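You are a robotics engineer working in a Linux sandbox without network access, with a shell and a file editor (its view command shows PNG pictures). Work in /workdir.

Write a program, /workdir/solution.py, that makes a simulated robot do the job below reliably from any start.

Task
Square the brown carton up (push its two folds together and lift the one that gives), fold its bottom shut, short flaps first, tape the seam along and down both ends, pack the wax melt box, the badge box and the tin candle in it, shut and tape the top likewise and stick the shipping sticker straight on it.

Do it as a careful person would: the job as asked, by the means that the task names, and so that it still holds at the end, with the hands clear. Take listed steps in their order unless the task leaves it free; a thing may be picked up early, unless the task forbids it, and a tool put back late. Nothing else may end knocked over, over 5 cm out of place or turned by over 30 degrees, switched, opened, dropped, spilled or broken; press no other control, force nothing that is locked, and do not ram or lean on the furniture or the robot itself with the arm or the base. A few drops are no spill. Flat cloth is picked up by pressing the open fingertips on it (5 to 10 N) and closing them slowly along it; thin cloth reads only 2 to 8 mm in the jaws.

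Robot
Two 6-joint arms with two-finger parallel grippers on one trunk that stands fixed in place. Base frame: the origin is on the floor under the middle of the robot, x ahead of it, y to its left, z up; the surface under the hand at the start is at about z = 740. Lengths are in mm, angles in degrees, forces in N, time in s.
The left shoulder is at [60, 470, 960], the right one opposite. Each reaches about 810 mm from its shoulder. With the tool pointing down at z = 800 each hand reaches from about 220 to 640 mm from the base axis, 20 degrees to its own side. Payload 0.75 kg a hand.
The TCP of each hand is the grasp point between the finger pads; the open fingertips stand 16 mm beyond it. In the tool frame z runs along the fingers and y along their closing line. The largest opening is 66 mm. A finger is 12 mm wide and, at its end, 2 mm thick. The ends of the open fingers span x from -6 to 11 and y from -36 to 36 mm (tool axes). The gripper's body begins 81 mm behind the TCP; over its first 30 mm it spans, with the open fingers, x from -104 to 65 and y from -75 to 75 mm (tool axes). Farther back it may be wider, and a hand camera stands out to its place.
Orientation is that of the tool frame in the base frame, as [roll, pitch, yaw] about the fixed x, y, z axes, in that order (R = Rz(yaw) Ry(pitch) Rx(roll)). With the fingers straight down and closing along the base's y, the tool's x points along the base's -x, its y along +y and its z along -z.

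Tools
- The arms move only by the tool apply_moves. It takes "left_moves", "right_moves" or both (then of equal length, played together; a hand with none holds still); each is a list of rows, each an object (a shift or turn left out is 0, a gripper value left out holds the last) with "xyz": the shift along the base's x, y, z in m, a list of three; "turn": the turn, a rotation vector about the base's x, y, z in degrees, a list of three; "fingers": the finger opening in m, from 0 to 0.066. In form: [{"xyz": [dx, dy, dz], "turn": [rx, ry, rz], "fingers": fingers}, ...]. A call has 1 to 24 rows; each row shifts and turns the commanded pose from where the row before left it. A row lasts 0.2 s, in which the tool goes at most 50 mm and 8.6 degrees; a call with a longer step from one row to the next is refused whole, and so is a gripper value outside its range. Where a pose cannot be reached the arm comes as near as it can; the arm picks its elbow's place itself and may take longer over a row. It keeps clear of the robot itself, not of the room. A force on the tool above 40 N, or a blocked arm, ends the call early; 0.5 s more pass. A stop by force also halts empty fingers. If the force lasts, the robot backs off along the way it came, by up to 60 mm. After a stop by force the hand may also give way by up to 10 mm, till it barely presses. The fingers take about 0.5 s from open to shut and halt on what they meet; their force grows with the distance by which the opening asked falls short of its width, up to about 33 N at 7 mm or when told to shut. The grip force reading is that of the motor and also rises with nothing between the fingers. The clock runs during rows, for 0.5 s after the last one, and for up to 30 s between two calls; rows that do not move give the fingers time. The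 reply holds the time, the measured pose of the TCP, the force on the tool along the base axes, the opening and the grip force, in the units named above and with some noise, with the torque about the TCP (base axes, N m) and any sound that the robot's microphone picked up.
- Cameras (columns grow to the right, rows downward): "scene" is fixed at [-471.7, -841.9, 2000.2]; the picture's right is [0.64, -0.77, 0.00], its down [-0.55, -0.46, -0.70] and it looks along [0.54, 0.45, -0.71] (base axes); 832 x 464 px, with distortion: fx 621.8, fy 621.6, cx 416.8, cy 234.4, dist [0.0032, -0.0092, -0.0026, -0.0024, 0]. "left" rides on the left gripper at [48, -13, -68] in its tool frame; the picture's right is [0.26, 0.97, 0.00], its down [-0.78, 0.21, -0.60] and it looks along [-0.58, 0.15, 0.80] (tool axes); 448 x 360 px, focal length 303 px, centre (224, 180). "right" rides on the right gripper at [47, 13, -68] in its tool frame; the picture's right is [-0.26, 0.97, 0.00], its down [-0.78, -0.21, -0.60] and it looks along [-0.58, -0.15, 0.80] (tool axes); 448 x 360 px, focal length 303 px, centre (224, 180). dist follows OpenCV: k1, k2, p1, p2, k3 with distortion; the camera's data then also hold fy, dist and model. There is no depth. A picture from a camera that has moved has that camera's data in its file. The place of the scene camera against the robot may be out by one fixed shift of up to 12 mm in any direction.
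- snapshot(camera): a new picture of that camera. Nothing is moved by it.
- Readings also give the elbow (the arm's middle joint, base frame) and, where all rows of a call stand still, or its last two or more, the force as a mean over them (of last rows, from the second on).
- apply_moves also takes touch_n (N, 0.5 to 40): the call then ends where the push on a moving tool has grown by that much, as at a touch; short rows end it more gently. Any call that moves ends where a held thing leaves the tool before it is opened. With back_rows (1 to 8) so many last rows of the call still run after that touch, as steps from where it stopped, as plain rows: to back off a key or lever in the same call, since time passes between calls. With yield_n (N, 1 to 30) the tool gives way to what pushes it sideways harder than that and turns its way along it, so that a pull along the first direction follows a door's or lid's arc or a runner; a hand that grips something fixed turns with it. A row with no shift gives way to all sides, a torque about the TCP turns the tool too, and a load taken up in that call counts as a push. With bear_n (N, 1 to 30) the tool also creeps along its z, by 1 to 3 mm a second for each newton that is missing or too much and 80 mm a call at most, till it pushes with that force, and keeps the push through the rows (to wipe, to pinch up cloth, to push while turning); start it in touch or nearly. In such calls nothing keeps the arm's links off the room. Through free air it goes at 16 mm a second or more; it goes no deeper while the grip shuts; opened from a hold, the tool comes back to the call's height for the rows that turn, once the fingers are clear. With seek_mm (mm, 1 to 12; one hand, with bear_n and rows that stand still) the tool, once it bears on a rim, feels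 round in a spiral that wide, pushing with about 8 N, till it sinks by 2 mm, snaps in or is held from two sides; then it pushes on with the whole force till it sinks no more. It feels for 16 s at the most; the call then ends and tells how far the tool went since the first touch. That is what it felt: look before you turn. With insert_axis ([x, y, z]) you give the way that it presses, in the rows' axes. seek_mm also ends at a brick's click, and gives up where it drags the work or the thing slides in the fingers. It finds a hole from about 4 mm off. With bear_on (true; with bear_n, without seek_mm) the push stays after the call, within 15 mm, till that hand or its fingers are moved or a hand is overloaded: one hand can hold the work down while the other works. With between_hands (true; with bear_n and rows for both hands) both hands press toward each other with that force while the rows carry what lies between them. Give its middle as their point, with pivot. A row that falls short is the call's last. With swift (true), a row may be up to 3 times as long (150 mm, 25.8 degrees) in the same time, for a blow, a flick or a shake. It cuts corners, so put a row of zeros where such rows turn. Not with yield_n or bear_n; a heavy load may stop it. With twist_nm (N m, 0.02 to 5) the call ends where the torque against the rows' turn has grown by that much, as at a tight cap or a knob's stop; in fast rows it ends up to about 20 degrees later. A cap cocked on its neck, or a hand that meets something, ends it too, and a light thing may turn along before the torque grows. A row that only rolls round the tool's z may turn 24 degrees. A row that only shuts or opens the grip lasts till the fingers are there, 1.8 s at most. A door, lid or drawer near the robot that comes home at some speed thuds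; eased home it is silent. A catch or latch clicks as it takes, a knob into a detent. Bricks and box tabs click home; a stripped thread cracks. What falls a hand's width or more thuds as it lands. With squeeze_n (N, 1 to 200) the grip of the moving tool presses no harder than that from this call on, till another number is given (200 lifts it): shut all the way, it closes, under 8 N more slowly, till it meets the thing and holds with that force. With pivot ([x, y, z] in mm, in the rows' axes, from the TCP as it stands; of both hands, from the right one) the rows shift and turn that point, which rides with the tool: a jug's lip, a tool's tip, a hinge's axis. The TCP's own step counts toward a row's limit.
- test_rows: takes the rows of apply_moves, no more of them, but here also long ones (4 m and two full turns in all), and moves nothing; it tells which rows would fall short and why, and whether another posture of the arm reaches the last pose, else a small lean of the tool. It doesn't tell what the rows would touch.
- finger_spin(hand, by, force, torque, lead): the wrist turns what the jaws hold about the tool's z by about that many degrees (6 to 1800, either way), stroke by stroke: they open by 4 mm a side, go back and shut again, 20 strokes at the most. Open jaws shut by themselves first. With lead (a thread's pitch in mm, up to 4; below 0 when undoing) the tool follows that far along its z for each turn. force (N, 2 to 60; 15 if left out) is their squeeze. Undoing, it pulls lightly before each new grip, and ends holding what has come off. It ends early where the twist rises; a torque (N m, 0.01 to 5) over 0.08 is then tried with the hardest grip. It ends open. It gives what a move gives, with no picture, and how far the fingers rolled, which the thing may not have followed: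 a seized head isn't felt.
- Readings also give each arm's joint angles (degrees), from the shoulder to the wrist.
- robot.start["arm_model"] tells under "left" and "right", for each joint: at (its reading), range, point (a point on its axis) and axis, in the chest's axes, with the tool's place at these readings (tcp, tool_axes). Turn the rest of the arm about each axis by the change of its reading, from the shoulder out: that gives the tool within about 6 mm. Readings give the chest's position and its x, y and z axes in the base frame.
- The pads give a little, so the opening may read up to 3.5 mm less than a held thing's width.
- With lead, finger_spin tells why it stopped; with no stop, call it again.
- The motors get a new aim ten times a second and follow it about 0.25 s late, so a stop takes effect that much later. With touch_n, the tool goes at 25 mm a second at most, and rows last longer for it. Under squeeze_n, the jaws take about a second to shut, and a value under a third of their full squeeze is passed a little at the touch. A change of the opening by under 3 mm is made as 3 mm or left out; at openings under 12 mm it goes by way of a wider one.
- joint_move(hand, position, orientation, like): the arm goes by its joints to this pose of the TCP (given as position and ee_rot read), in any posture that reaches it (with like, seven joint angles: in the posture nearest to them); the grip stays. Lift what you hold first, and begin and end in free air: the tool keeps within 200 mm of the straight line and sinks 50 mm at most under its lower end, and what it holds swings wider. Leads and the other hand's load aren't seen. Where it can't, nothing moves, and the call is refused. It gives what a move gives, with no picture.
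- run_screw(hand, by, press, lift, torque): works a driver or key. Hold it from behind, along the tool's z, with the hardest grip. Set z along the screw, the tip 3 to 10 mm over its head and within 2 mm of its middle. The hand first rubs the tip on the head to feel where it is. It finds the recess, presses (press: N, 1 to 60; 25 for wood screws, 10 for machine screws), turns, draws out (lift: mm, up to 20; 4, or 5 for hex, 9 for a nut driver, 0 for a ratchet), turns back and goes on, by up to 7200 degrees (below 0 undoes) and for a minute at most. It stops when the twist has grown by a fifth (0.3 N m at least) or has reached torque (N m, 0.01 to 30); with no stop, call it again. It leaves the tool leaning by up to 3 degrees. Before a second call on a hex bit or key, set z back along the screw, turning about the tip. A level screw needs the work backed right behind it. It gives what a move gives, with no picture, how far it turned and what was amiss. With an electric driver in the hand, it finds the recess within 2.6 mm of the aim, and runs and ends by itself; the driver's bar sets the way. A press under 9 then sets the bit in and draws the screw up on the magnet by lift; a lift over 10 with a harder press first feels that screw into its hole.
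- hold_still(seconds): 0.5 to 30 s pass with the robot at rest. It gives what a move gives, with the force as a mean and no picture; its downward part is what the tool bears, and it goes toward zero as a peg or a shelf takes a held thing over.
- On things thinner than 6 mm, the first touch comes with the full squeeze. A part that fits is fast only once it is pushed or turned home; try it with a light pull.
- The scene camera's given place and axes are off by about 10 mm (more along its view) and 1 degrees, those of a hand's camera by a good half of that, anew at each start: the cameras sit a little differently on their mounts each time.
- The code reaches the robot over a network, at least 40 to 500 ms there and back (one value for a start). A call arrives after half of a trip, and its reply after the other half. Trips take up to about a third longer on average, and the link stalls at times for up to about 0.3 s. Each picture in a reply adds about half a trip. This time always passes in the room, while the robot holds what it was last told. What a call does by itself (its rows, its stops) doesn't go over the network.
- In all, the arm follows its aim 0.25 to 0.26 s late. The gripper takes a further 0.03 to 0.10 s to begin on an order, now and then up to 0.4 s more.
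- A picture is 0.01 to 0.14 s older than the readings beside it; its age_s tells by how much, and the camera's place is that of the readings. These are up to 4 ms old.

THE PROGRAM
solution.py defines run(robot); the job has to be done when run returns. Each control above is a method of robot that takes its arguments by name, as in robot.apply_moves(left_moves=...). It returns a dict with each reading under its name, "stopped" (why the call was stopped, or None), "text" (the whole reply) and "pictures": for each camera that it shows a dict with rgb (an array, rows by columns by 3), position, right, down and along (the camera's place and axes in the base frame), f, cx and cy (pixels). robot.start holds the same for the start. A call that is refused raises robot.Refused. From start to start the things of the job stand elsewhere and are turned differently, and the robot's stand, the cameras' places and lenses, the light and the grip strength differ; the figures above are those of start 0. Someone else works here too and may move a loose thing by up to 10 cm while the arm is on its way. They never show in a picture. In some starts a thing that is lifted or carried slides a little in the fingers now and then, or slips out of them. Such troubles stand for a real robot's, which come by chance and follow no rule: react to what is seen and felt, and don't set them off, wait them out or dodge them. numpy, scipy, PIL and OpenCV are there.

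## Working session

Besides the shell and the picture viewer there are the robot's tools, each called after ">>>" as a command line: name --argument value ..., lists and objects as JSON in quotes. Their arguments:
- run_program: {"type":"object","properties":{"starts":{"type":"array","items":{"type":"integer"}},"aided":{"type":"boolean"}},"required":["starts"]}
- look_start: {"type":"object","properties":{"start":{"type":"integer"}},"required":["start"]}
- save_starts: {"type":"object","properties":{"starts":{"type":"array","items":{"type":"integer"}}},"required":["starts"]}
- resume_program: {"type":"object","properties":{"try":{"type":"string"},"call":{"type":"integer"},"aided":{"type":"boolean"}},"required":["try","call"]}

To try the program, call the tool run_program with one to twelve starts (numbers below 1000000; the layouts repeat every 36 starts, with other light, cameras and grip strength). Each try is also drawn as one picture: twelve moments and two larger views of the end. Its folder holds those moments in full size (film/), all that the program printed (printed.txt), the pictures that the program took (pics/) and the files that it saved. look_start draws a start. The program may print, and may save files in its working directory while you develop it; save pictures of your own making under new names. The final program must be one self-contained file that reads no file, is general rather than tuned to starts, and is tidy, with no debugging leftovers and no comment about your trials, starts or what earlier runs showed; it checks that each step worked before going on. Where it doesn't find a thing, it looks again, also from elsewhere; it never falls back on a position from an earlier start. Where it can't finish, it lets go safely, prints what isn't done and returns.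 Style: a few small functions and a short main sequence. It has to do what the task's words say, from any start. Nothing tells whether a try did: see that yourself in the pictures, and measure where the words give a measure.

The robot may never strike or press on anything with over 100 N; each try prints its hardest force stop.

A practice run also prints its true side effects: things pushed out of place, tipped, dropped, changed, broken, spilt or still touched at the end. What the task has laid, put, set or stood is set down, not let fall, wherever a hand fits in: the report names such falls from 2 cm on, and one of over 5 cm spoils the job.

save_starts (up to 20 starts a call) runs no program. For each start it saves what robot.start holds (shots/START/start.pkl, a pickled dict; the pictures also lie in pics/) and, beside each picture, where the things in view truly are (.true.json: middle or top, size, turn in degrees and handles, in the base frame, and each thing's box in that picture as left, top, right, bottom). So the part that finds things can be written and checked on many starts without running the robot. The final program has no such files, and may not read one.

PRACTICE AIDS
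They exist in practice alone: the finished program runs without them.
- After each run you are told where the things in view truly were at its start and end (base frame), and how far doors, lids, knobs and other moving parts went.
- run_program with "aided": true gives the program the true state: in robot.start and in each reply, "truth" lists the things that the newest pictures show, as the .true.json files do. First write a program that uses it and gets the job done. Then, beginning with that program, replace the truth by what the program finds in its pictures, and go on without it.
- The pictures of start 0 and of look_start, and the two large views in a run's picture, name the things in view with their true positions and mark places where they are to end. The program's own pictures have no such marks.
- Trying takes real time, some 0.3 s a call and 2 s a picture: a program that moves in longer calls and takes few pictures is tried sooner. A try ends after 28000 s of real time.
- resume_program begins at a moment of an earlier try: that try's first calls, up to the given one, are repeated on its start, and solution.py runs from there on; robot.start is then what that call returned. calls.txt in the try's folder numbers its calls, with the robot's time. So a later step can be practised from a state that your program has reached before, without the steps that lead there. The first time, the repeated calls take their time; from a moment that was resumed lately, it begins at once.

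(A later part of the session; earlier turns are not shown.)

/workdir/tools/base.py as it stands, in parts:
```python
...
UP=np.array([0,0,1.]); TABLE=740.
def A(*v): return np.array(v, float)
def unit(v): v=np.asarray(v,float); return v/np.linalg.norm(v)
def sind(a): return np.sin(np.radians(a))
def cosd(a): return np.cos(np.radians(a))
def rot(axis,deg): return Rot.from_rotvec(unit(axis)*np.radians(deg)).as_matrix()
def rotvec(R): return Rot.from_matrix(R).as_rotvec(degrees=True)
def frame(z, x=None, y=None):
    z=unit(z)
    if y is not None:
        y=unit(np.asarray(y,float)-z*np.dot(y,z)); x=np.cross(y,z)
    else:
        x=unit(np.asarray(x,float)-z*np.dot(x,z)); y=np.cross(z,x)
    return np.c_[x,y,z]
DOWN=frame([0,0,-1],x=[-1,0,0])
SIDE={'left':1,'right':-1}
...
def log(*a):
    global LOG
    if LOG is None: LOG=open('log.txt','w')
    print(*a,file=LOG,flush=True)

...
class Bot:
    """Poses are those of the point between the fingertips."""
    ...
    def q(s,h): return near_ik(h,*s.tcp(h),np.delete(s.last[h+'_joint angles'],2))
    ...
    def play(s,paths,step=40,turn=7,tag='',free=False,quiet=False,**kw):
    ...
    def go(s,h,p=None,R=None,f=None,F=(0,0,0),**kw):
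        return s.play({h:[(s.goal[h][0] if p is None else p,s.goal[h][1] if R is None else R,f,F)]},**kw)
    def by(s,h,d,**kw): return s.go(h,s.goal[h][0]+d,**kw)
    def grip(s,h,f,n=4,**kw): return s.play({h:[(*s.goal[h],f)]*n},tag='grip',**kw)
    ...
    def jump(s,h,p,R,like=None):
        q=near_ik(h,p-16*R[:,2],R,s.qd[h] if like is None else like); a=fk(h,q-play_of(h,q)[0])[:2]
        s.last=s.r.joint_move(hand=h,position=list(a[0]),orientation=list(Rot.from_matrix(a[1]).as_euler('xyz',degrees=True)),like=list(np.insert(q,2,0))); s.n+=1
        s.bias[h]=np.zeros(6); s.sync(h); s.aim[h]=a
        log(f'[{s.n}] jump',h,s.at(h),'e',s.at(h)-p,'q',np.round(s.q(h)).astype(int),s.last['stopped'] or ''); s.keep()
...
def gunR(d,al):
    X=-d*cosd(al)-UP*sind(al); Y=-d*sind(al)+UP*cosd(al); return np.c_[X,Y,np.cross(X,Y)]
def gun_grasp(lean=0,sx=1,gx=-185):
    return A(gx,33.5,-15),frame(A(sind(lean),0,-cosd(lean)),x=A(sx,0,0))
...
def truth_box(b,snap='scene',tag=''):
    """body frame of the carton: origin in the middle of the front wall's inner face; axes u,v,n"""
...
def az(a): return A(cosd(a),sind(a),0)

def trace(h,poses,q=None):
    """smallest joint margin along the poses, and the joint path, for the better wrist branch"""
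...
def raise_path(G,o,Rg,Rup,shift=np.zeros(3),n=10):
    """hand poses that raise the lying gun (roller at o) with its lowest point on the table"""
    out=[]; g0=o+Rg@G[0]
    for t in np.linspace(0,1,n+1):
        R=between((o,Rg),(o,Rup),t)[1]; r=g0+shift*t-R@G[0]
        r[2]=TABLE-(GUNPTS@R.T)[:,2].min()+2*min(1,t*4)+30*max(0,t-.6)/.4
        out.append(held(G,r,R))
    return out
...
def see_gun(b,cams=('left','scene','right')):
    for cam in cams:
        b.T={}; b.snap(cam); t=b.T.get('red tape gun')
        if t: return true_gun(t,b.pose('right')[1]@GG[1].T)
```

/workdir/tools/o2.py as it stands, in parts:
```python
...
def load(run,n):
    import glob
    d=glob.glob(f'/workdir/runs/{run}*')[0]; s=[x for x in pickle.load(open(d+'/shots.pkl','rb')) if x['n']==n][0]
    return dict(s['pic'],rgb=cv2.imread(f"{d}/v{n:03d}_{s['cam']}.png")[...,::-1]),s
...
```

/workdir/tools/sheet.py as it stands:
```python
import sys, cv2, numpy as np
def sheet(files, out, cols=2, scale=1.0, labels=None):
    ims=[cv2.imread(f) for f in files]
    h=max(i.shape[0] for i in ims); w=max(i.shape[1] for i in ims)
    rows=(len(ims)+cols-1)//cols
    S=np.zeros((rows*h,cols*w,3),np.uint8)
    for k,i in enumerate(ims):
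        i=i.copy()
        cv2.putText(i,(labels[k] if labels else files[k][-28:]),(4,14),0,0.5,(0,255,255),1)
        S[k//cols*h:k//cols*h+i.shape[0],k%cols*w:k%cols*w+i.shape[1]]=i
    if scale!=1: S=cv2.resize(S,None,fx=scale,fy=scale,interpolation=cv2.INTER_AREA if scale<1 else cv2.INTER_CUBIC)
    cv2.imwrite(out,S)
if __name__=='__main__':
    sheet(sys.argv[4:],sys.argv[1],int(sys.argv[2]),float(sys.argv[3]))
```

```bash
cd /workdir && tools/lg 067 ; python3 tools/show.py - 2 640 left
```

```text
[1] l [449.1 200.3 999.1] e [-0.9 0.3 -0.9] F [-3 2 -2] op 65.8 q [35 24 66 0 91 35]
 [2] snap scene bbf=90 btf=2 bw=90 fbf=90 lbf=90 lw=90 rbf=90 rw=90 ([400.0, -147.0, 866.0], -1.0, 90)
 [3] snap left bbf=90 bw=90 fbf=90 lbf=90 lw=90 rbf=90 rtf=-0 rw=90 ([400.0, -147.0, 866.0], -1.0, 90)
{'name': 'shipping sticker', 'centre': [554.0, 290.0, 815.0], 'size': [76.0, 114.0, 0.0], 'yaw': -90.0, 'tilt': 0, 'foot_top_z': [814.0, 816.0]}
{'name': 'label feeder', 'centre': [580.0, 290.0, 777.0], 'size': [120.0, 118.0, 75.0], 'yaw': -90.0, 'tilt': 0, 'foot_top_z': [740.0, 815.0]}
[4] jump left [530.6 383.9 858.7] e [2.4 1. 7.4] q [-4 38 76 34 81 -109] 
 [5] snap left bbf=90 btf=2 bw=90 fbf=90 lbf=90 lw=90 rbf=90 ([400.0, -147.0, 866.0], -1.0, 90)
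[6] jump left [420.5 332.8 852.2] e [2.3 -0.1 -1.2] q [20 1 140 60 2 -76] 
 [7] snap left bbf=90 bw=90 fbf=90 lbf=90 lw=90 rbf=90 rtf=-0 rw=90 ([400.0, -147.0, 866.0], -1.0, 90)
[8] jump left [545.6 303.1 922.5] e [-1.3 -0.2 4.8] q [5 33 73 36 78 54] 
 [9] snap left bbf=90 bw=90 fbf=90 lbf=90 lw=90 rbf=90 rtf=-0 rw=90 ([400.0, -147.0, 866.0], -1.0, 90)
```

View /workdir/view/a.png

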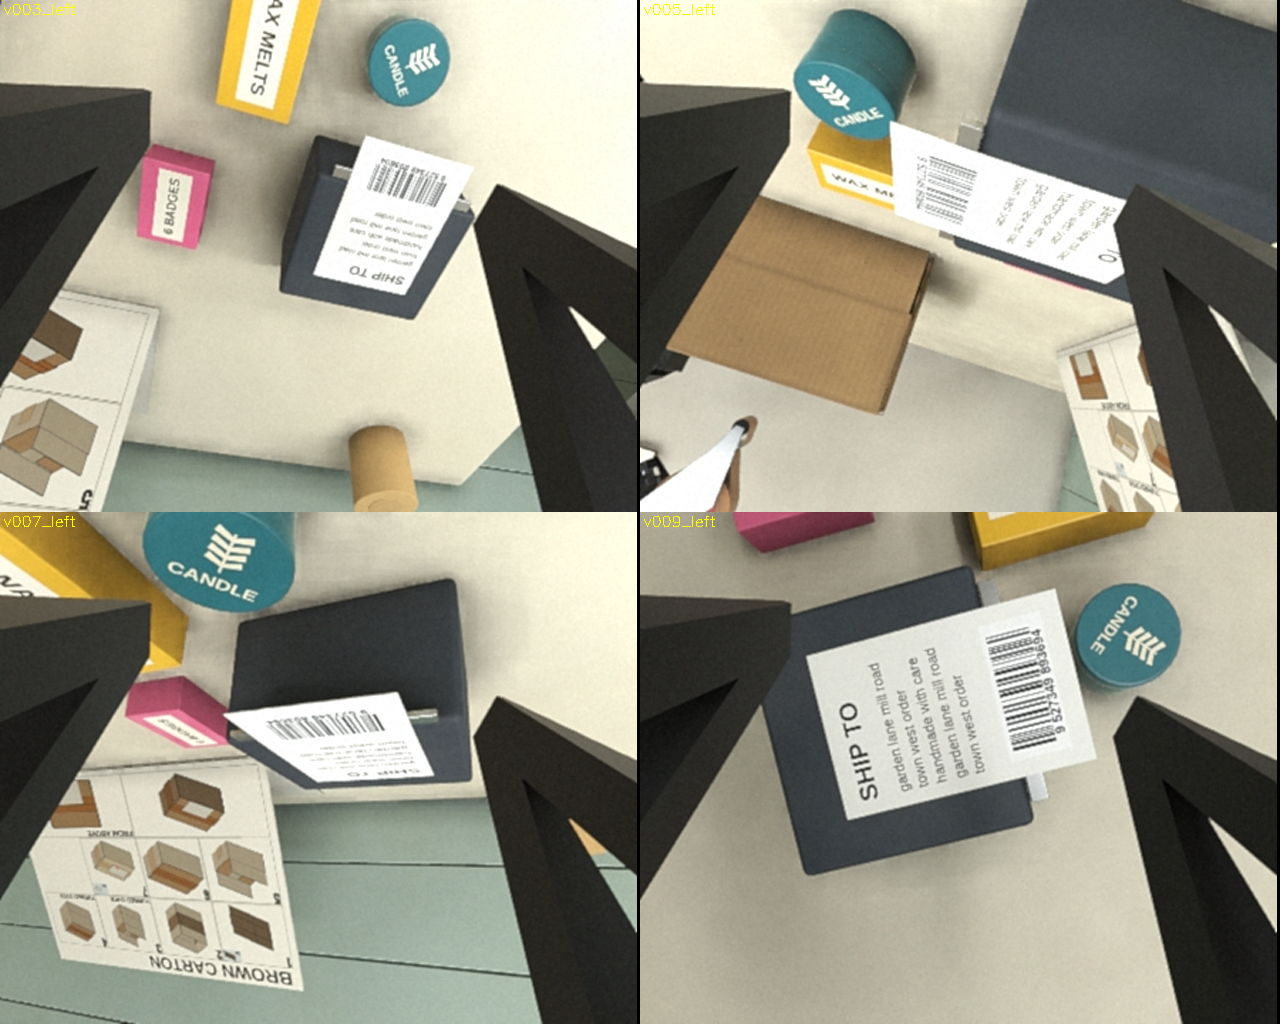

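```bash
cd /workdir
cat > tools/e50.py <<'EOF'
def run(robot):
    b=Bot(robot); u,w,c=b.box
    b.go('left',A(400,200,1000),DOWN)
    o,Rg=see_gun(b,('scene','right','left')); p,R=b.pose('right'); G=(Rg.T@(p-o),Rg.T@R); log('GG',G[0],rotvec(G[1]@gun_grasp(0,-1)[1].T))
    Rg=rot(UP,7); o=A(456,-580,769)+Rg@A(141.5,-50.5,0)
    P=raise_path(G,o,Rg,gunR(-az(-55),80),shift=A(40,60,0))
    log(trace('right',[b.goal['right']]+P[::-1],b.q('right')))
    b.play({'right':P[-1:]}); b.play({'right':P[::-1]},step=20,turn=5,tag='lay')
    b.grip('right',50); b.tool['right']=A(0,0,16); b.load['right']=(0,np.zeros(3)); b.by('right',120*UP,f=66)
    B=truth_box(b); u=unit(B['R'][:,0]*A(1,1,0)); w=np.cross(UP,u); c=B['c']*A(1,1,0)+866*UP
    def pose(h,ph,d,up=0,sg=1):
        s=SIDE[h]; return c+s*w*(78.5+d)+up*UP,rot(w,sg*ph)@frame(-s*w,x=sx[h]*u)
    best=[]
    for sg in (1,-1):
        sc={}; sx={}; Q={}
        for h in SIDE:
            r=[]
            for k in (1,-1):
                sx[h]=k; m,q=trace(h,[pose(h,a,0,55,sg) for a in range(0,181,30)]); r.append((m,k,q)); log(sg,h,k,m,q[0],q[-1])
EOF
tools/mk e50 066
```

```text
call 369 time 429.9 state of 429.7
```

>>> resume_program --try "066_start33" --call 369 --aided true

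```text
start 33: the program ran to its end; ended at 450 s after 8 calls; force stops 0; side effects: none; picture: runs/068_start33/film.png
truly, at the start (base frame, mm): brown carton middle [469.0, -5.0, 742.0], turned -90.0 degrees; wax melt box middle [469.0, 180.0, 756.0], turned 0.0 degrees; brown carton inside top [424.0, -5.0, 818.0], turned -90.0 degrees; badge box middle [612.0, 133.0, 754.0], turned 179.0 degrees; tin candle middle [457.0, 272.0, 758.0], turned 40.0 degrees; shipping sticker middle [554.0, 290.0, 815.0], turned -90.0 degrees; brown carton front bottom flap middle [380.0, -5.0, 742.0], turned to 0.0 degrees (shut 90.0, open 0.0); brown carton back bottom flap middle [380.0, -155.0, 751.0], turned to 0.0 degrees (shut 90.0, open 0.0); brown carton left bottom flap middle [384.0, 25.0, 748.0], turned to 0.0 degrees (shut 90.0, open 0.0); label feeder middle [580.0, 290.0, 777.0], turned -90.0 degrees; brown carton right bottom flap middle [384.0, -185.0, 744.0], turned to -0.0 degrees (shut 90.0, open 0.0); brown carton left wall middle [469.0, 25.0, 748.0], turned to 2.0 degrees (shut 90.0, open 0.0); brown carton back wall middle [469.0, -155.0, 751.0], turned to 178.0 degrees (shut 90.0, open 0.0); brown carton right wall middle [469.0, -185.0, 744.0], turned to 2.0 degrees (shut 90.0, open 0.0); brown carton left top flap middle [554.0, 25.0, 748.0], turned to 0.0 degrees (shut 90.0, open 0.0); brown carton front top flap middle [558.0, -5.0, 742.0], turned to 0.0 degrees (shut 90.0, open 0.0)
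truly, at the end (base frame, mm): brown carton middle [400.0, -147.0, 866.0], turned -1.0 degrees; wax melt box middle [469.0, 180.0, 756.0], turned 0.0 degrees; brown carton inside top [401.0, -70.0, 911.0], turned -1.0 degrees; badge box middle [612.0, 133.0, 754.0], turned 179.0 degrees; tin candle middle [457.0, 272.0, 758.0], turned 40.0 degrees; shipping sticker middle [554.0, 290.0, 815.0], turned -90.0 degrees; red tape gun middle [468.0, -592.0, 769.0], turned 16.0 degrees; brown carton back wall middle [403.0, 7.0, 866.0], turned to 90.2 degrees (shut 90.0, open 0.0); brown carton back bottom flap middle [402.0, -31.0, 917.0], turned to 90.3 degrees (shut 90.0, open 0.0); brown carton left bottom flap middle [333.0, -69.0, 913.0], turned to 90.0 degrees (shut 90.0, open 0.0); brown carton right bottom flap middle [470.0, -71.0, 913.0], turned to 90.0 degrees (shut 90.0, open 0.0); brown carton back top flap middle [403.0, 6.0, 778.0], turned to 1.9 degrees (shut 90.0, open 0.0); label feeder middle [580.0, 290.0, 777.0], turned -90.0 degrees; brown carton front bottom flap middle [401.0, -109.0, 917.0], turned to 90.2 degrees (shut 90.0, open 0.0); brown carton left wall middle [295.0, -68.0, 866.0], turned to 89.8 degrees (shut 90.0, open 0.0); brown carton right wall middle [508.0, -71.0, 866.0], turned to 89.8 degrees (shut 90.0, open 0.0)
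truly, parts that move: brown carton front bottom flap turns from 90 (shut) to 0 (open) degrees: 0 at the start, 0 to 90.2 on the way, 90.2 at the end; brown carton back bottom flap turns from 90 (shut) to 0 (open) degrees: 0 at the start, 0 to 90.3 on the way, 90.3 at the end; brown carton left bottom flap turns from 90 (shut) to 0 (open) degrees: 0 at the start, 0 to 90 on the way, 90 at the end; brown carton right bottom flap turns from 90 (shut) to 0 (open) degrees: -0 at the start, -0 to 90 on the way, 90 at the end; brown carton left wall turns from 90 (shut) to 0 (open) degrees: 2 at the start, 2 to 89.8 on the way, 89.8 at the end; brown carton back wall turns from 90 (shut) to 0 (open) degrees: 178 at the start, 90.2 to 178 on the way, 90.2 at the end; brown carton right wall turns from 90 (shut) to 0 (open) degrees: 2 at the start, 2 to 89.8 on the way, 89.8 at the end; brown carton left top flap turns from 90 (shut) to 0 (open) degrees: 0 at the start, 0 to 0 on the way, 0 at the end
```

```bash
cd /workdir && tools/lg 068 | grep -v '^ \[[ 0-9.-]*\],$' | cut -c1-200
```

```text
[1] l [399.7 199.6 1001.4] e [-0.3 -0.4 1.4] F [4 -3 0] op 65.8 q [39 15 79 0 86 38]
 [2] snap scene bbf=90 btf=2 bw=90 fbf=90 lbf=90 lw=90 rbf=90 rw=90 ([400.0, -147.0, 866.0], -1.0, 90)
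GG [-181.4 27.6 -22.8] [-1.7 -3.4 9.2]
(np.float64(28.52139442329519), array([[-3.4, -44.3, 145.2, 90. , 86.5, 30.7],
 [-11.9, -40.9, 147.7, 87.8, 91.3, 27.1],
 [-18.3, -37.1, 148.8, 87.1, 94.1, 24.1],
 [-23.6, -32.7, 149.4, 86.3, 95.7, 21.1],
 [-27.9, -27.9, 149.5, 85.7, 96.3, 18.3],
 [-31.3, -22.9, 149.1, 85.4, 96.1, 15.8],
 [-34.1, -17.9, 148.3, 85.4, 95.3, 13.7],
 [-36.4, -12.9, 147.1, 85.9, 94.1, 12.2],
 [-38.1, -8.2, 145.5, 86.8, 92.7, 11.2],
 [-39.5, -3.6, 143.7, 88.1, 91. , 10.6],
 [-40.5, 0.7, 141.6, 89.7, 89.1, 10.5],
 [-41.3, 4.7, 139.3, 91.5, 87.1, 10.9],
 [-41.8, 8.5, 136.8, 93.6, 85. , 11.5],
 [-42.1, 12.2, 134.1, 95.8, 82.7, 12.5],
 [-42.2, 15.6, 131.2, 98. , 80.3, 13.8],
 [-43.3, 17.4, 127. , 91.6, 81.7, 11.4],
 [-43.9, 19. , 122.9, 85.5, 82.9, 9.1],
 [-44.1, 20.8, 118.9, 79.8, 83.8, 6.2],
 [-44. , 22.4, 115.1, 74.4, 84.5, 3.4],
 [-43.6, 24.2, 111.6, 69.2, 84.8, 0.1],
 [-42.9, 25.6, 108.4, 64.2, 84.8, -3.3],
 [-42.1, 27.1, 105.7, 59.4, 84.2, -7. ],
 [-41.1, 28.3, 103.5, 54.8, 83.1, -10.7],
 [-39.9, 28.9, 101.7, 50.2, 81.8, -14.1],
 [-38.6, 29.3, 100.5, 45.8, 80.1, -17.6],
 [-37.2, 29.6, 99.8, 41.5, 77.7, -21.2],
 [-35.6, 29.7, 99.8, 37.3, 74.7, -24.6],
 [-34. , 29.6, 100.3, 33.3, 71.1, -28. ],
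 [-32.3, 29.4, 101.3, 29.3, 67. , -31.1],
 [-30.5, 29. , 102.9, 25.4, 62.4, -33.9],
 [-28.7, 28.6, 104.9, 21.4, 57.2, -36.4],
 [-26.8, 28.1, 107.3, 17.2, 51.7, -38.2],
 [-25. , 27.7, 109.9, 12.7, 45.7, -39.4],
 [-23.1, 27.1, 112.9, 7.4, 39.7, -39.5],
 [-21.2, 26.8, 116. , 0.8, 33.4, -38.1]]))
[3] r [458.8 -545.8 980.9] e [-0.4 1.8 13.2] F [-2 2 -4] op 23.2 q [-42 13 132 100 80 14]
[5] lay r [423.5 -609.8 763.3] e [4.3 -2.1 17.1] F [3 -2 -2] op 21.6 q [-22 25 114 2 37 -39]
[6] grip r [424.2 -608.5 764. ] e [5. -0.8 17.8] F [2 -1 -2] op 49.7 q [-21 25 114 1 37 -39]
[7] r [419.3 -606.7 881. ] e [0.1 0.9 14.8] F [1 1 -1] op 65.8 q [-21 11 109 1 58 -39]
 [8] snap scene bbf=90 btf=2 bw=90 fbf=90 lbf=90 lw=90 rbf=90 rw=90 ([400.0, -147.0, 866.0], -1.0, 90)
 box o [400. -144.8 865.9] c [401.5 -69.8 866.1] u az -0.9 uz -0.00 vz -1.00 th 89.8
1 left 1 30.798316221785427 [35.3 39.2 101.9 -62. -69.2 -56.4] [35.3 39.2 101.9 -62. -69.2 123.6]
1 left -1 30.798316221785427 [35.3 39.2 101.9 118. 69.2 -56.4] [35.3 39.2 101.9 118. 69.2 123.6]
1 right 1 23.725388681910104 [17.4 31.6 119.6 -73.8 -81.3 -62.5] [17.4 31.6 119.6 -73.8 -81.3 117.5]
1 right -1 38.358829525137594 [17.4 31.6 119.6 106.2 81.3 -62.5] [17.4 31.6 119.6 106.2 81.3 117.5]
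-1 left 1 30.798316221785427 [35.3 39.2 101.9 118. 69.2 123.6] [35.3 39.2 101.9 118. 69.2 -56.4]
-1 left -1 30.798316221785427 [35.3 39.2 101.9 -62. -69.2 123.6] [35.3 39.2 101.9 -62. -69.2 -56.4]
-1 right 1 38.358829525137594 [17.4 31.6 119.6 106.2 81.3 117.5] [17.4 31.6 119.6 106.2 81.3 -62.5]
-1 right -1 23.725388681910104 [17.4 31.6 119.6 -73.8 -81.3 117.5] [17.4 31.6 119.6 -73.8 -81.3 -62.5]
```

```bash
cd /workdir && cat > tools/e51.py <<'EOF'
def run(robot):
    b=Bot(robot)
    for h in SIDE: b.bias[h]*=0
    B=truth_box(b); u=unit(B['R'][:,0]*A(1,1,0)); w=np.cross(UP,u); c=B['c']*A(1,1,0)+866*UP; c1=A(385,-70,0)
    def pose(h,ph,d=0,up=0,F=0):
        s=SIDE[h]; be=35*(1-ph/90); z=740+max(108*sind(ph)+126*cosd(ph),108*sind(ph)-54*cosd(ph))+up
        cc=c+(c1-c)*ph/180; cc[2]=z
        return cc+s*w*(78.5+d+6*abs(sind(be))),rot(w,ph)@frame(-s*w*cosd(be)-UP*sind(be),x=UP),66,-s*w*F
    for h in SIDE:
        m,q=trace(h,[pose(h,a,0,20)[:2] for a in range(0,181,15)]); log(h,m,q[0],q[len(q)//2],q[-1],b.q(h))
        p,R=pose(h,0,70,80)[:2]; b.jump(h,p,R,like=q[0])
    b.play({h:[pose(h,0,20)] for h in SIDE},free=True)
    b.play({h:[pose(h,0,0)] for h in SIDE},step=8)
    b.play({h:[pose(h,0,0,F=9)] for h in SIDE},step=8); truth_box(b)
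    for a in (0,45,90,135,180):
        b.play({h:[pose(h,x,0,20,9) for x in range(max(0,a-30),a+1,15)] for h in SIDE},step=20,turn=6,tag=f'ph{a}'); truth_box(b)
    b.play({h:[pose(h,180,0,-3,9)] for h in SIDE},step=8); truth_box(b)
    b.play({h:[pose(h,180,0,0,0),pose(h,180,25,0,0),pose(h,180,40,170,0)] for h in SIDE},step=15); truth_box(b)
EOF
tools/mk e51 068
```

```text
call 377 time 450.2 state of 450.1
```

>>> resume_program --try "068_start33" --call 377 --aided true

```text
start 33: the program ran to its end; ended at 477 s after 21 calls; force stops 1, the hardest at 45 N; side effects: none; picture: runs/069_start33/film.png
truly, at the start (base frame, mm): brown carton middle [469.0, -5.0, 742.0], turned -90.0 degrees; wax melt box middle [469.0, 180.0, 756.0], turned 0.0 degrees; brown carton inside top [424.0, -5.0, 818.0], turned -90.0 degrees; badge box middle [612.0, 133.0, 754.0], turned 179.0 degrees; tin candle middle [457.0, 272.0, 758.0], turned 40.0 degrees; shipping sticker middle [554.0, 290.0, 815.0], turned -90.0 degrees; brown carton front bottom flap middle [380.0, -5.0, 742.0], turned to 0.0 degrees (shut 90.0, open 0.0); brown carton back bottom flap middle [380.0, -155.0, 751.0], turned to 0.0 degrees (shut 90.0, open 0.0); brown carton left bottom flap middle [384.0, 25.0, 748.0], turned to 0.0 degrees (shut 90.0, open 0.0); label feeder middle [580.0, 290.0, 777.0], turned -90.0 degrees; brown carton right bottom flap middle [384.0, -185.0, 744.0], turned to -0.0 degrees (shut 90.0, open 0.0); brown carton left wall middle [469.0, 25.0, 748.0], turned to 2.0 degrees (shut 90.0, open 0.0); brown carton back wall middle [469.0, -155.0, 751.0], turned to 178.0 degrees (shut 90.0, open 0.0); brown carton right wall middle [469.0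, -185.0, 744.0], turned to 2.0 degrees (shut 90.0, open 0.0); brown carton left top flap middle [554.0, 25.0, 748.0], turned to 0.0 degrees (shut 90.0, open 0.0); brown carton front top flap middle [558.0, -5.0, 742.0], turned to 0.0 degrees (shut 90.0, open 0.0)
truly, at the end (base frame, mm): brown carton middle [371.0, -148.0, 866.0], turned 0.0 degrees; wax melt box middle [469.0, 180.0, 756.0], turned 0.0 degrees; brown carton inside top [372.0, -72.0, 911.0], turned 0.0 degrees; badge box middle [612.0, 133.0, 754.0], turned 179.0 degrees; tin candle middle [457.0, 272.0, 758.0], turned 40.0 degrees; shipping sticker middle [554.0, 290.0, 815.0], turned -90.0 degrees; brown carton front bottom flap middle [371.0, -110.0, 917.0], turned to 90.2 degrees (shut 90.0, open 0.0); brown carton back bottom flap middle [372.0, -33.0, 917.0], turned to 90.3 degrees (shut 90.0, open 0.0); brown carton back wall middle [373.0, 5.0, 866.0], turned to 90.2 degrees (shut 90.0, open 0.0); brown carton right bottom flap middle [440.0, -72.0, 913.0], turned to 90.0 degrees (shut 90.0, open 0.0); brown carton left bottom flap middle [303.0, -71.0, 913.0], turned to 90.0 degrees (shut 90.0, open 0.0); brown carton right wall middle [479.0, -72.0, 866.0], turned to 89.8 degrees (shut 90.0, open 0.0); brown carton back top flap middle [373.0, 5.0, 778.0], turned to -0.4 degrees (shut 90.0, open 0.0); brown carton front top flap middle [371.0, -148.0, 778.0], turned to 0.9 degrees (shut 90.0, open 0.0); brown carton left wall middle [265.0, -71.0, 866.0], turned to 89.8 degrees (shut 90.0, open 0.0); brown carton right top flap middle [479.0, -72.0, 782.0], turned to -0.0 degrees (shut 90.0, open 0.0)
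truly, parts that move: brown carton front bottom flap turns from 90 (shut) to 0 (open) degrees: 0 at the start, 0 to 90.2 on the way, 90.2 at the end; brown carton back bottom flap turns from 90 (shut) to 0 (open) degrees: 0 at the start, 0 to 90.3 on the way, 90.3 at the end; brown carton left bottom flap turns from 90 (shut) to 0 (open) degrees: 0 at the start, 0 to 90 on the way, 90 at the end; brown carton right bottom flap turns from 90 (shut) to 0 (open) degrees: -0 at the start, -0 to 90 on the way, 90 at the end; brown carton left wall turns from 90 (shut) to 0 (open) degrees: 2 at the start, 2 to 89.8 on the way, 89.8 at the end; brown carton back wall turns from 90 (shut) to 0 (open) degrees: 178 at the start, 90.2 to 178 on the way, 90.2 at the end; brown carton right wall turns from 90 (shut) to 0 (open) degrees: 2 at the start, 2 to 89.8 on the way, 89.8 at the end; brown carton left top flap turns from 90 (shut) to 0 (open) degrees: 0 at the start, 0 to 0 on the way, 0 at the end
```

```bash
cd /workdir && tools/lg 069 | grep -v 'snap [lsr]'| cut -c1-200; python3 tools/show.py - 3 416 scene
```

```text
 box o [400. -144.8 865.9] c [401.5 -69.8 866.1] u az -0.9 uz -0.00 vz -1.00 th 89.8
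left 23.42347680438104 [39.1 30.5 95.9 -104. -41.6 -107.6] [36. 46.6 101.5 -59.2 -72.3 -63. ] [40.5 37.8 100. -89.9 -39.2 55.1] [38.4 14.2 79.2 0.1 86.3 38.2]
[2] jump left [404.5 80.5 953.9] e [0.5 -1.6 7.9] q [31 17 103 -111 -49 -104] 
right 21.437198503523078 [22.7 19.2 116.3 -102.6 -50.3 -123.3] [17.8 40.5 119.1 -72.3 -83.6 -70.6] [23.8 28.5 120.5 -90.2 -48.1 39. ] [-21. 10.4 108.8 0.4 58.4 -39.2]
[3] jump right [403.1 -222.8 943.4] e [4. -1. -2.6] q [12 9 118 -114 -61 -116] 
[4] l [401.2 33.6 862.5] e [-1.9 1.5 -3.5] F [-2 2 0] op 65.8 q [37 31 100 -100 -42 -116]
[4] r [399.4 -173.1 865.4] e [-0.5 -1.3 -0.6] F [-2 0 1] op 65.8 q [20 21 119 -102 -51 -129]
[5] l [405.3 14.2 866.6] e [2.5 2.1 0.6] F [-2 4 2] op 65.8 q [39 33 96 -101 -41 -112]
[5] r [400.8 -154.3 864.6] e [0.6 -2.6 -1.4] F [-2 -3 0] op 65.8 q [22 22 117 -100 -49 -128]
[6] l [407.2 13.6 866.8] e [4.4 1.5 0.8] F [-3 15 1] op 65.8 q [39 33 96 -101 -40 -112]
[6] r [401.8 -153.8 864.9] e [1.6 -2.1 -1.1] F [-3 -14 1] op 65.5 q [22 22 117 -99 -49 -128]
 box o [400. -145.9 866.3] c [401.5 -70.9 866.3] u az -1.0 uz 0.00 vz -1.00 th 89.8
[8] ph0 l [406.8 14. 888. ] e [4. 1.8 2. ] F [0 12 -2] op 65.8 q [39 30 96 -104 -42 -109]
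[8] ph0 r [401.9 -153.8 887. ] e [1.7 -2. 1. ] F [0 -12 -2] op 65.5 q [22 19 117 -102 -50 -125]
 box o [399.7 -146. 866.3] c [401.3 -71. 866.3] u az -1.0 uz 0.00 vz -1.00 th 89.8
[10] ph45 l [402.9 9. 931.9] e [4.3 -1.4 6.4] F [0 8 3] op 65.5 q [33 37 91 -87 -67 -80]
[10] ph45 r [401.6 -149.4 929.4] e [5.5 0.8 4. ] F [1 -8 3] op 65.8 q [17 28 110 -94 -77 -91]
 box o [395.7 -147.5 866.3] c [396. -72.5 866.3] u az -0.0 uz 0.00 vz -1.00 th 89.8
[12] ph90 l [398.7 7.6 879.9] e [4.1 -1. 11.9] F [0 8 5] op 65.8 q [36 46 101 -59 -73 -63]
[12] ph90 r [398.1 -148.3 874.3] e [6.2 0.1 6.3] F [2 -6 5] op 65.1 q [18 40 118 -72 -84 -71]
 box o [389.1 -148. 866.3] c [389.5 -73. 866.3] u az -0.1 uz 0.00 vz -1.00 th 89.8
[14] ph135 l [387.6 6.2 878.9] e [-2.8 -4.1 4.3] F [3 6 -2] op 65.8 q [42 34 112 -48 -53 -22]
[14] ph135 r [387.2 -148.6 874.4] e [-0.6 1.7 -0.1] F [2 -7 -4] op 65.8 q [23 27 131 -60 -66 -28]
 box o [372.6 -147.7 876.4] c [376.6 -72.8 875.7] u az -2.9 uz -0.09 vz -1.00 th 89.8
[16] ph180 l [383.6 8.5 816.9] e [-2.7 -3.4 2.9] F [-2 11 1] op 65.8 q [41 38 100 -89 -39 54]
[16] ph180 r [383.2 -149.8 814.6] e [-0.5 2.2 0.6] F [-2 -9 2] op 65.8 q [24 28 121 -89 -48 38]
 box o [366.9 -146. 866.4] c [367.3 -71. 866.4] u az -0.1 uz -0.00 vz -1.00 th 89.8
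[18] l [388.8 8.3 814.9] e [2.5 -3.7 23.9] F [0 2 4] op 66.0 q [40 39 99 -87 -41 53]
[18] r [387.4 -150.2 811.1] e [3.7 1.7 20.1] F [0 -2 3] op 65.8 q [23 30 120 -87 -50 37]
 stopped in row 3 (right hand): the force on the tool passed its limit at 45 N (the readings are from after the stop); the commanded pose is now the measured one
 box o [371.1 -146. 866.4] c [372. -71. 866.4] u az -0.5 uz -0.00 vz -1.00 th 89.8
[20] l [382.7 53.3 962.1] e [-4.3 1.3 -1.9] F [-1 0 -2] op 65.8 q [36 16 102 -113 -46 82]
[20] r [378.9 -190.4 963.5] e [-4.1 1.5 -0.5] F [0 1 -3] op 65.8 q [18 5 119 -114 -58 68]
 box o [371.3 -146.5 866.2] c [372. -71.5 866.3] u az -0.4 uz 0.00 vz -1.00 th 89.8
```

View /workdir/view/a.png

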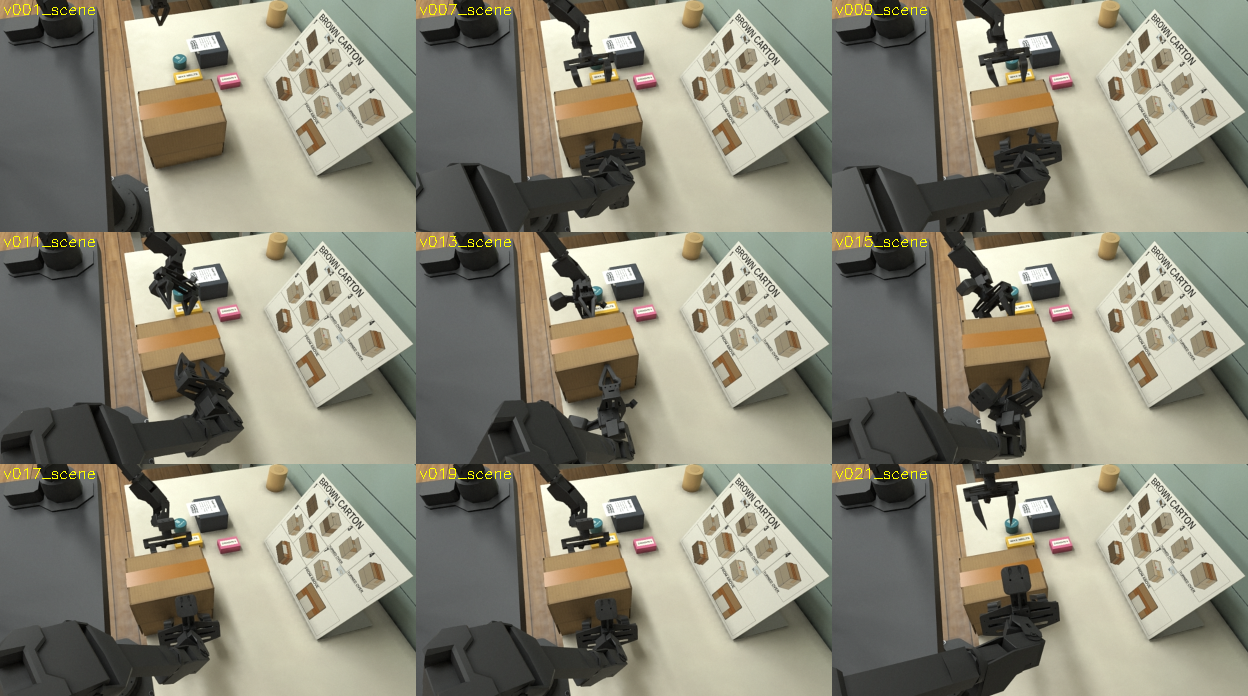

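```bash
cd /workdir && cat > tools/e52.py <<'EOF'
def run(robot):
    b=Bot(robot)
    for h in SIDE: b.bias[h]*=0
    first=True
    for be,roll,f in ((35,0,66),(15,0,66),(0,0,66),(0,90,66),(0,90,0),(10,180,66),(30,180,66)):
        B=truth_box(b); u=unit(B['R'][:,0]*A(1,1,0)); w=np.cross(UP,u); c=B['c']*A(1,1,0)+875*UP
        def pose(h,d=0,up=0,F=0):
            s=SIDE[h]; z=-s*w*cosd(be)-UP*sind(be)
            return c+up*UP+s*w*(78.5+d+(11 if roll==0 else 6)*sind(be)),rot(z,-s*roll)@frame(z,x=UP),f,-s*w*F
        if first:
            for h in SIDE:
                p,R=pose(h,70,80)[:2]; b.jump(h,p,R,like=A(30,20,100,-100,-45,-110))
        first=False
        b.play({h:[pose(h,25)] for h in SIDE},free=True,quiet=True)
        b.play({h:[pose(h,0),pose(h,0,F=10)] for h in SIDE},step=8,quiet=True)
        b.play({h:[pose(h,0,20,F=10)] for h in SIDE},step=8,tag=f'{be} {roll} {f}'); truth_box(b)
        b.play({h:[pose(h,0,0,F=10),pose(h,0),pose(h,25)] for h in SIDE},step=8,quiet=True)
EOF
tools/mk e52 068
```

```text
call 377 time 450.2 state of 450.1
```

>>> resume_program --try "068_start33" --call 377 --aided true

```text
start 33: the program ran to its end; ended at 512 s after 44 calls; force stops 0; side effects: none; picture: runs/070_start33/film.png
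truly, at the start (base frame, mm): brown carton middle [469.0, -5.0, 742.0], turned -90.0 degrees; wax melt box middle [469.0, 180.0, 756.0], turned 0.0 degrees; brown carton inside top [424.0, -5.0, 818.0], turned -90.0 degrees; badge box middle [612.0, 133.0, 754.0], turned 179.0 degrees; tin candle middle [457.0, 272.0, 758.0], turned 40.0 degrees; shipping sticker middle [554.0, 290.0, 815.0], turned -90.0 degrees; brown carton front bottom flap middle [380.0, -5.0, 742.0], turned to 0.0 degrees (shut 90.0, open 0.0); brown carton back bottom flap middle [380.0, -155.0, 751.0], turned to 0.0 degrees (shut 90.0, open 0.0); brown carton left bottom flap middle [384.0, 25.0, 748.0], turned to 0.0 degrees (shut 90.0, open 0.0); label feeder middle [580.0, 290.0, 777.0], turned -90.0 degrees; brown carton right bottom flap middle [384.0, -185.0, 744.0], turned to -0.0 degrees (shut 90.0, open 0.0); brown carton left wall middle [469.0, 25.0, 748.0], turned to 2.0 degrees (shut 90.0, open 0.0); brown carton back wall middle [469.0, -155.0, 751.0], turned to 178.0 degrees (shut 90.0, open 0.0); brown carton right wall middle [469.0, -185.0, 744.0], turned to 2.0 degrees (shut 90.0, open 0.0); brown carton left top flap middle [554.0, 25.0, 748.0], turned to 0.0 degrees (shut 90.0, open 0.0); brown carton front top flap middle [558.0, -5.0, 742.0], turned to 0.0 degrees (shut 90.0, open 0.0)
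truly, at the end (base frame, mm): brown carton middle [399.0, -160.0, 866.0], turned 1.0 degrees; wax melt box middle [478.0, 144.0, 756.0], turned 2.0 degrees; brown carton inside top [397.0, -83.0, 911.0], turned 1.0 degrees; badge box middle [612.0, 133.0, 754.0], turned 179.0 degrees; tin candle middle [457.0, 272.0, 758.0], turned 40.0 degrees; shipping sticker middle [554.0, 290.0, 815.0], turned -90.0 degrees; brown carton back wall middle [396.0, -6.0, 866.0], turned to 90.2 degrees (shut 90.0, open 0.0); brown carton front bottom flap middle [398.0, -122.0, 917.0], turned to 90.2 degrees (shut 90.0, open 0.0); brown carton back bottom flap middle [397.0, -44.0, 917.0], turned to 90.2 degrees (shut 90.0, open 0.0); brown carton back top flap middle [396.0, -7.0, 778.0], turned to 0.9 degrees (shut 90.0, open 0.0); brown carton front top flap middle [399.0, -160.0, 778.0], turned to 0.4 degrees (shut 90.0, open 0.0); brown carton right bottom flap middle [466.0, -81.0, 913.0], turned to 89.9 degrees (shut 90.0, open 0.0); brown carton left bottom flap middle [329.0, -85.0, 913.0], turned to 89.9 degrees (shut 90.0, open 0.0); brown carton right wall middle [504.0, -80.0, 866.0], turned to 89.8 degrees (shut 90.0, open 0.0); brown carton left wall middle [291.0, -86.0, 866.0], turned to 89.8 degrees (shut 90.0, open 0.0); brown carton right top flap middle [504.0, -81.0, 782.0], turned to -0.0 degrees (shut 90.0, open 0.0)
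truly, parts that move: brown carton front bottom flap turns from 90 (shut) to 0 (open) degrees: 0 at the start, 0 to 90.2 on the way, 90.2 at the end; brown carton back bottom flap turns from 90 (shut) to 0 (open) degrees: 0 at the start, 0 to 90.3 on the way, 90.2 at the end; brown carton left bottom flap turns from 90 (shut) to 0 (open) degrees: 0 at the start, 0 to 90 on the way, 89.9 at the end; brown carton right bottom flap turns from 90 (shut) to 0 (open) degrees: -0 at the start, -0 to 90 on the way, 89.9 at the end; brown carton left wall turns from 90 (shut) to 0 (open) degrees: 2 at the start, 2 to 89.8 on the way, 89.8 at the end; brown carton back wall turns from 90 (shut) to 0 (open) degrees: 178 at the start, 90.2 to 178 on the way, 90.2 at the end; brown carton right wall turns from 90 (shut) to 0 (open) degrees: 2 at the start, 2 to 89.8 on the way, 89.8 at the end; brown carton left top flap turns from 90 (shut) to 0 (open) degrees: 0 at the start, 0 to 0 on the way, 0 at the end
```

```bash
cd /workdir && tools/lg 070 | grep -v 'snap [lsr]'| cut -c1-200
```

```text
 box o [400. -144.8 865.9] c [401.5 -69.8 866.1] u az -0.9 uz -0.00 vz -1.00 th 89.8
[2] jump left [405.3 82.8 951.3] e [1.3 -2.1 -3.7] q [31 18 103 -112 -50 -102] 
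[3] jump right [400.9 -223.6 953.5] e [1.9 1. -1.5] q [12 8 117 -115 -62 -115] 
[6] 35 0 66 l [402.6 13.9 897.3] e [-0.2 -1.1 2.3] F [0 13 -2] op 65.8 q [39 29 96 -106 -42 -107]
[6] 35 0 66 r [398.8 -153.2 895.7] e [-1.4 1.4 0.7] F [0 -13 -2] op 65.8 q [23 18 117 -103 -51 -123]
 box o [399.9 -145.5 866.3] c [401.2 -70.5 866.3] u az -0.8 uz -0.00 vz -1.00 th 89.8
 box o [399.1 -145.4 866.3] c [401. -70.4 866.3] u az -1.3 uz 0.00 vz -1.00 th 89.8
[12] 15 0 66 l [400.1 9.7 891.8] e [-2.7 -1.2 -3.2] F [4 8 -3] op 65.8 q [36 36 102 -73 -56 -138]
[12] 15 0 66 r [398.8 -150.2 894.3] e [-0.5 1.5 -0.7] F [2 -10 -1] op 65.8 q [18 27 120 -82 -67 -146]
 box o [400.6 -146.6 887.6] c [401.1 -71.6 885.7] u az -0.2 uz 0.01 vz -1.00 th 89.8
 box o [399.9 -147.5 866.3] c [401.3 -72.5 866.3] u az -0.8 uz 0.00 vz -1.00 th 89.8
[18] 0 0 66 l [407.9 9.9 887.1] e [5.4 3.9 -7.9] F [5 10 -2] op 65.5 q [35 44 101 -61 -70 -150]
[18] 0 0 66 r [395.9 -147.5 892.7] e [-4.3 3.5 -2.3] F [0 -10 -4] op 66.0 q [18 36 119 -74 -83 -156]
 box o [397.8 -147.2 883.4] c [397.6 -72.6 875. ] u az 0.4 uz -0.00 vz -0.99 th 89.8
 box o [397.7 -147.2 866.2] c [398.3 -72.2 866.3] u az -0.2 uz 0.00 vz -1.00 th 89.8
[24] 0 90 66 l [395. 4.6 886. ] e [-3.6 -1.7 -9. ] F [3 9 -4] op 65.8 q [36 44 102 -60 -70 -60]
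[24] 0 90 66 r [400.8 -151.4 894.4] e [2.8 -0.7 -0.6] F [3 -11 -4] op 65.8 q [17 36 119 -74 -83 -66]
 box o [399.7 -151.4 887.7] c [400. -76.4 887.8] u az -0.0 uz 0.00 vz -1.00 th 89.8
 box o [398. -151. 866.3] c [399. -76. 866.3] u az -0.5 uz -0.00 vz -1.00 th 89.8
[30] 0 90 0 l [393. -0.2 881.8] e [-6.7 -2.7 -13.2] F [2 8 -5] op 0.0 q [37 44 101 -60 -70 -60]
[30] 0 90 0 r [398.9 -154.4 896.3] e [0.7 0.1 1.3] F [2 -10 -2] op 0.0 q [16 36 119 -75 -83 -66]
 box o [399.8 -154.9 889.5] c [398.8 -80. 885.6] u az 1.0 uz 0.00 vz -1.00 th 89.8
 box o [399.9 -155.7 866.2] c [399. -80.7 866.3] u az 0.9 uz 0.00 vz -1.00 th 89.8
[36] 10 180 66 l [394.7 -3. 890.5] e [-3.2 -1.9 -4.5] F [3 7 -4] op 65.5 q [38 38 103 -65 -58 36]
[36] 10 180 66 r [398.1 -158.7 895.3] e [-2.2 1.5 0.3] F [1 -9 -2] op 66.0 q [16 30 119 -82 -74 30]
 box o [399.6 -157.5 887.7] c [398.1 -82.5 886.3] u az 1.3 uz 0.01 vz -1.00 th 89.8
 box o [399. -157. 866.3] c [397.8 -82. 866.3] u az 1.2 uz 0.00 vz -1.00 th 89.8
[42] 30 180 66 l [394.3 -2.4 894.4] e [-1.8 -1.9 -0.6] F [0 10 -2] op 65.5 q [41 30 99 -92 -40 63]
[42] 30 180 66 r [398. -161. 895.7] e [-1.4 2.5 0.7] F [0 -10 -2] op 66.0 q [19 20 117 -100 -57 50]
 box o [399. -157.7 866.9] c [397.5 -82.7 866.6] u az 1.3 uz -0.00 vz -1.00 th 89.8
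```

```bash
cd /workdir
sed -i 's/be=35\*(1-ph\/90)/be=12*(1-ph\/90)/; s/6\*abs(sind(be))/max(11*sind(be),-6*sind(be))/' tools/e51.py
cat >> tools/e51.py <<'EOF'
    B=truth_box(b); u=-unit(B['R'][:,0]*A(1,1,0)); w=np.cross(UP,u); c=B['c']*A(1,1,0)+845*UP; log(u)
    def at(h,ph,r=58,off=7): s=SIDE[h]; return c+s*w*75+r*(-s*w*sind(ph)+UP*cosd(ph))+off*(s*w*cosd(ph)+UP*sind(ph))
    RS={h:frame(-s*w*sind(28)-UP*cosd(28),x=-s*w) for h,s in SIDE.items()}
    for h in SIDE:
        p=at(h,0,off=-25)+60*UP+SIDE[h]*w*30; m,Q=trace(h,[(p,RS[h])]+[(at(h,a),RS[h]) for a in (0,-45,-90)]); log(h,m,Q[0],b.q(h)); b.jump(h,p+SIDE[h]*w*60,RS[h],like=Q[0]); b.go(h,p,f=0,free=True)
    b.play({h:[(at(h,0,off=-22),RS[h],0)] for h in SIDE},free=True,step=15); truth_box(b)
    F={h:0 for h in SIDE}
    for a in (-8,-16,-28,-40,-52,-64,-76,-88,-100,-112):
        n={h:s*w*cosd(a)+UP*sind(a) for h,s in SIDE.items()}
        b.play({h:[(at(h,a,off=-np.interp(a,[-28,0],[4,16])),RS[h],0,n[h]*(min(7,-a/2)+F[h]))] for h in SIDE},step=8,tag=f'ph{a}')
        for h in SIDE: F[h]=np.clip(F[h]+.3*(b.goal[h][0]-b.at(h))@n[h],-4,7)
        if a in (-16,-40,-64,-88,-112): truth_box(b)
    robot.hold_still(seconds=15)
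    b.play({h:[(at(h,a,off=-6),RS[h]) for a in (-100,-85,-70,-55)]+[(at(h,-45)+A(0,10*SIDE[h],90),RS[h])] for h in SIDE},step=10); truth_box(b)
    robot.hold_still(seconds=20); truth_box(b)
EOF
tools/mk e51 068
```

```text
call 377 time 450.2 state of 450.1
```

>>> resume_program --try "068_start33" --call 377 --aided true

```text
start 33: the program ran to its end; ended at 540 s after 48 calls; force stops 0; side effects: none; picture: runs/071_start33/film.png
truly, at the start (base frame, mm): brown carton middle [469.0, -5.0, 742.0], turned -90.0 degrees; wax melt box middle [469.0, 180.0, 756.0], turned 0.0 degrees; brown carton inside top [424.0, -5.0, 818.0], turned -90.0 degrees; badge box middle [612.0, 133.0, 754.0], turned 179.0 degrees; tin candle middle [457.0, 272.0, 758.0], turned 40.0 degrees; shipping sticker middle [554.0, 290.0, 815.0], turned -90.0 degrees; brown carton front bottom flap middle [380.0, -5.0, 742.0], turned to 0.0 degrees (shut 90.0, open 0.0); brown carton back bottom flap middle [380.0, -155.0, 751.0], turned to 0.0 degrees (shut 90.0, open 0.0); brown carton left bottom flap middle [384.0, 25.0, 748.0], turned to 0.0 degrees (shut 90.0, open 0.0); label feeder middle [580.0, 290.0, 777.0], turned -90.0 degrees; brown carton right bottom flap middle [384.0, -185.0, 744.0], turned to -0.0 degrees (shut 90.0, open 0.0); brown carton left wall middle [469.0, 25.0, 748.0], turned to 2.0 degrees (shut 90.0, open 0.0); brown carton back wall middle [469.0, -155.0, 751.0], turned to 178.0 degrees (shut 90.0, open 0.0); brown carton right wall middle [469.0, -185.0, 744.0], turned to 2.0 degrees (shut 90.0, open 0.0); brown carton left top flap middle [554.0, 25.0, 748.0], turned to 0.0 degrees (shut 90.0, open 0.0); brown carton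 front top flap middle [558.0, -5.0, 742.0], turned to 0.0 degrees (shut 90.0, open 0.0)
truly, at the end (base frame, mm): brown carton middle [401.0, -146.0, 792.0], turned -179.0 degrees; wax melt box middle [469.0, 180.0, 756.0], turned 0.0 degrees; brown carton inside top [400.0, -69.0, 748.0], turned -179.0 degrees; badge box middle [612.0, 133.0, 754.0], turned 179.0 degrees; tin candle middle [457.0, 272.0, 758.0], turned 40.0 degrees; shipping sticker middle [554.0, 290.0, 815.0], turned -90.0 degrees; brown carton back top flap middle [398.0, 43.0, 858.0], turned to -67.3 degrees (shut 90.0, open 0.0); brown carton front top flap middle [402.0, -180.0, 860.0], turned to -63.9 degrees (shut 90.0, open 0.0); brown carton left top flap middle [507.0, -67.0, 877.0], turned to 0.0 degrees (shut 90.0, open 0.0); brown carton back wall middle [398.0, 8.0, 792.0], turned to 90.3 degrees (shut 90.0, open 0.0); brown carton right top flap middle [293.0, -71.0, 877.0], turned to -0.0 degrees (shut 90.0, open 0.0); brown carton left wall middle [507.0, -67.0, 792.0], turned to 89.7 degrees (shut 90.0, open 0.0); brown carton right wall middle [293.0, -71.0, 792.0], turned to 89.7 degrees (shut 90.0, open 0.0); brown carton back bottom flap middle [399.0, -31.0, 742.0], turned to 90.2 degrees (shut 90.0, open 0.0); brown carton front bottom flap middle [401.0, -108.0, 742.0], turned to 90.1 degrees (shut 90.0, open 0.0); brown carton left bottom flap middle [468.0, -68.0, 746.0], turned to 89.9 degrees (shut 90.0, open 0.0)
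truly, parts that move: brown carton front bottom flap turns from 90 (shut) to 0 (open) degrees: 0 at the start, 0 to 90.2 on the way, 90.1 at the end; brown carton back bottom flap turns from 90 (shut) to 0 (open) degrees: 0 at the start, 0 to 90.3 on the way, 90.2 at the end; brown carton left bottom flap turns from 90 (shut) to 0 (open) degrees: 0 at the start, 0 to 90 on the way, 89.9 at the end; brown carton right bottom flap turns from 90 (shut) to 0 (open) degrees: -0 at the start, -0 to 90 on the way, 89.9 at the end; brown carton left wall turns from 90 (shut) to 0 (open) degrees: 2 at the start, 2 to 89.8 on the way, 89.7 at the end; brown carton back wall turns from 90 (shut) to 0 (open) degrees: 178 at the start, 90.2 to 178 on the way, 90.3 at the end; brown carton right wall turns from 90 (shut) to 0 (open) degrees: 2 at the start, 2 to 89.8 on the way, 89.7 at the end; brown carton left top flap turns from 90 (shut) to 0 (open) degrees: 0 at the start, 0 to 0 on the way, 0 at the end
```

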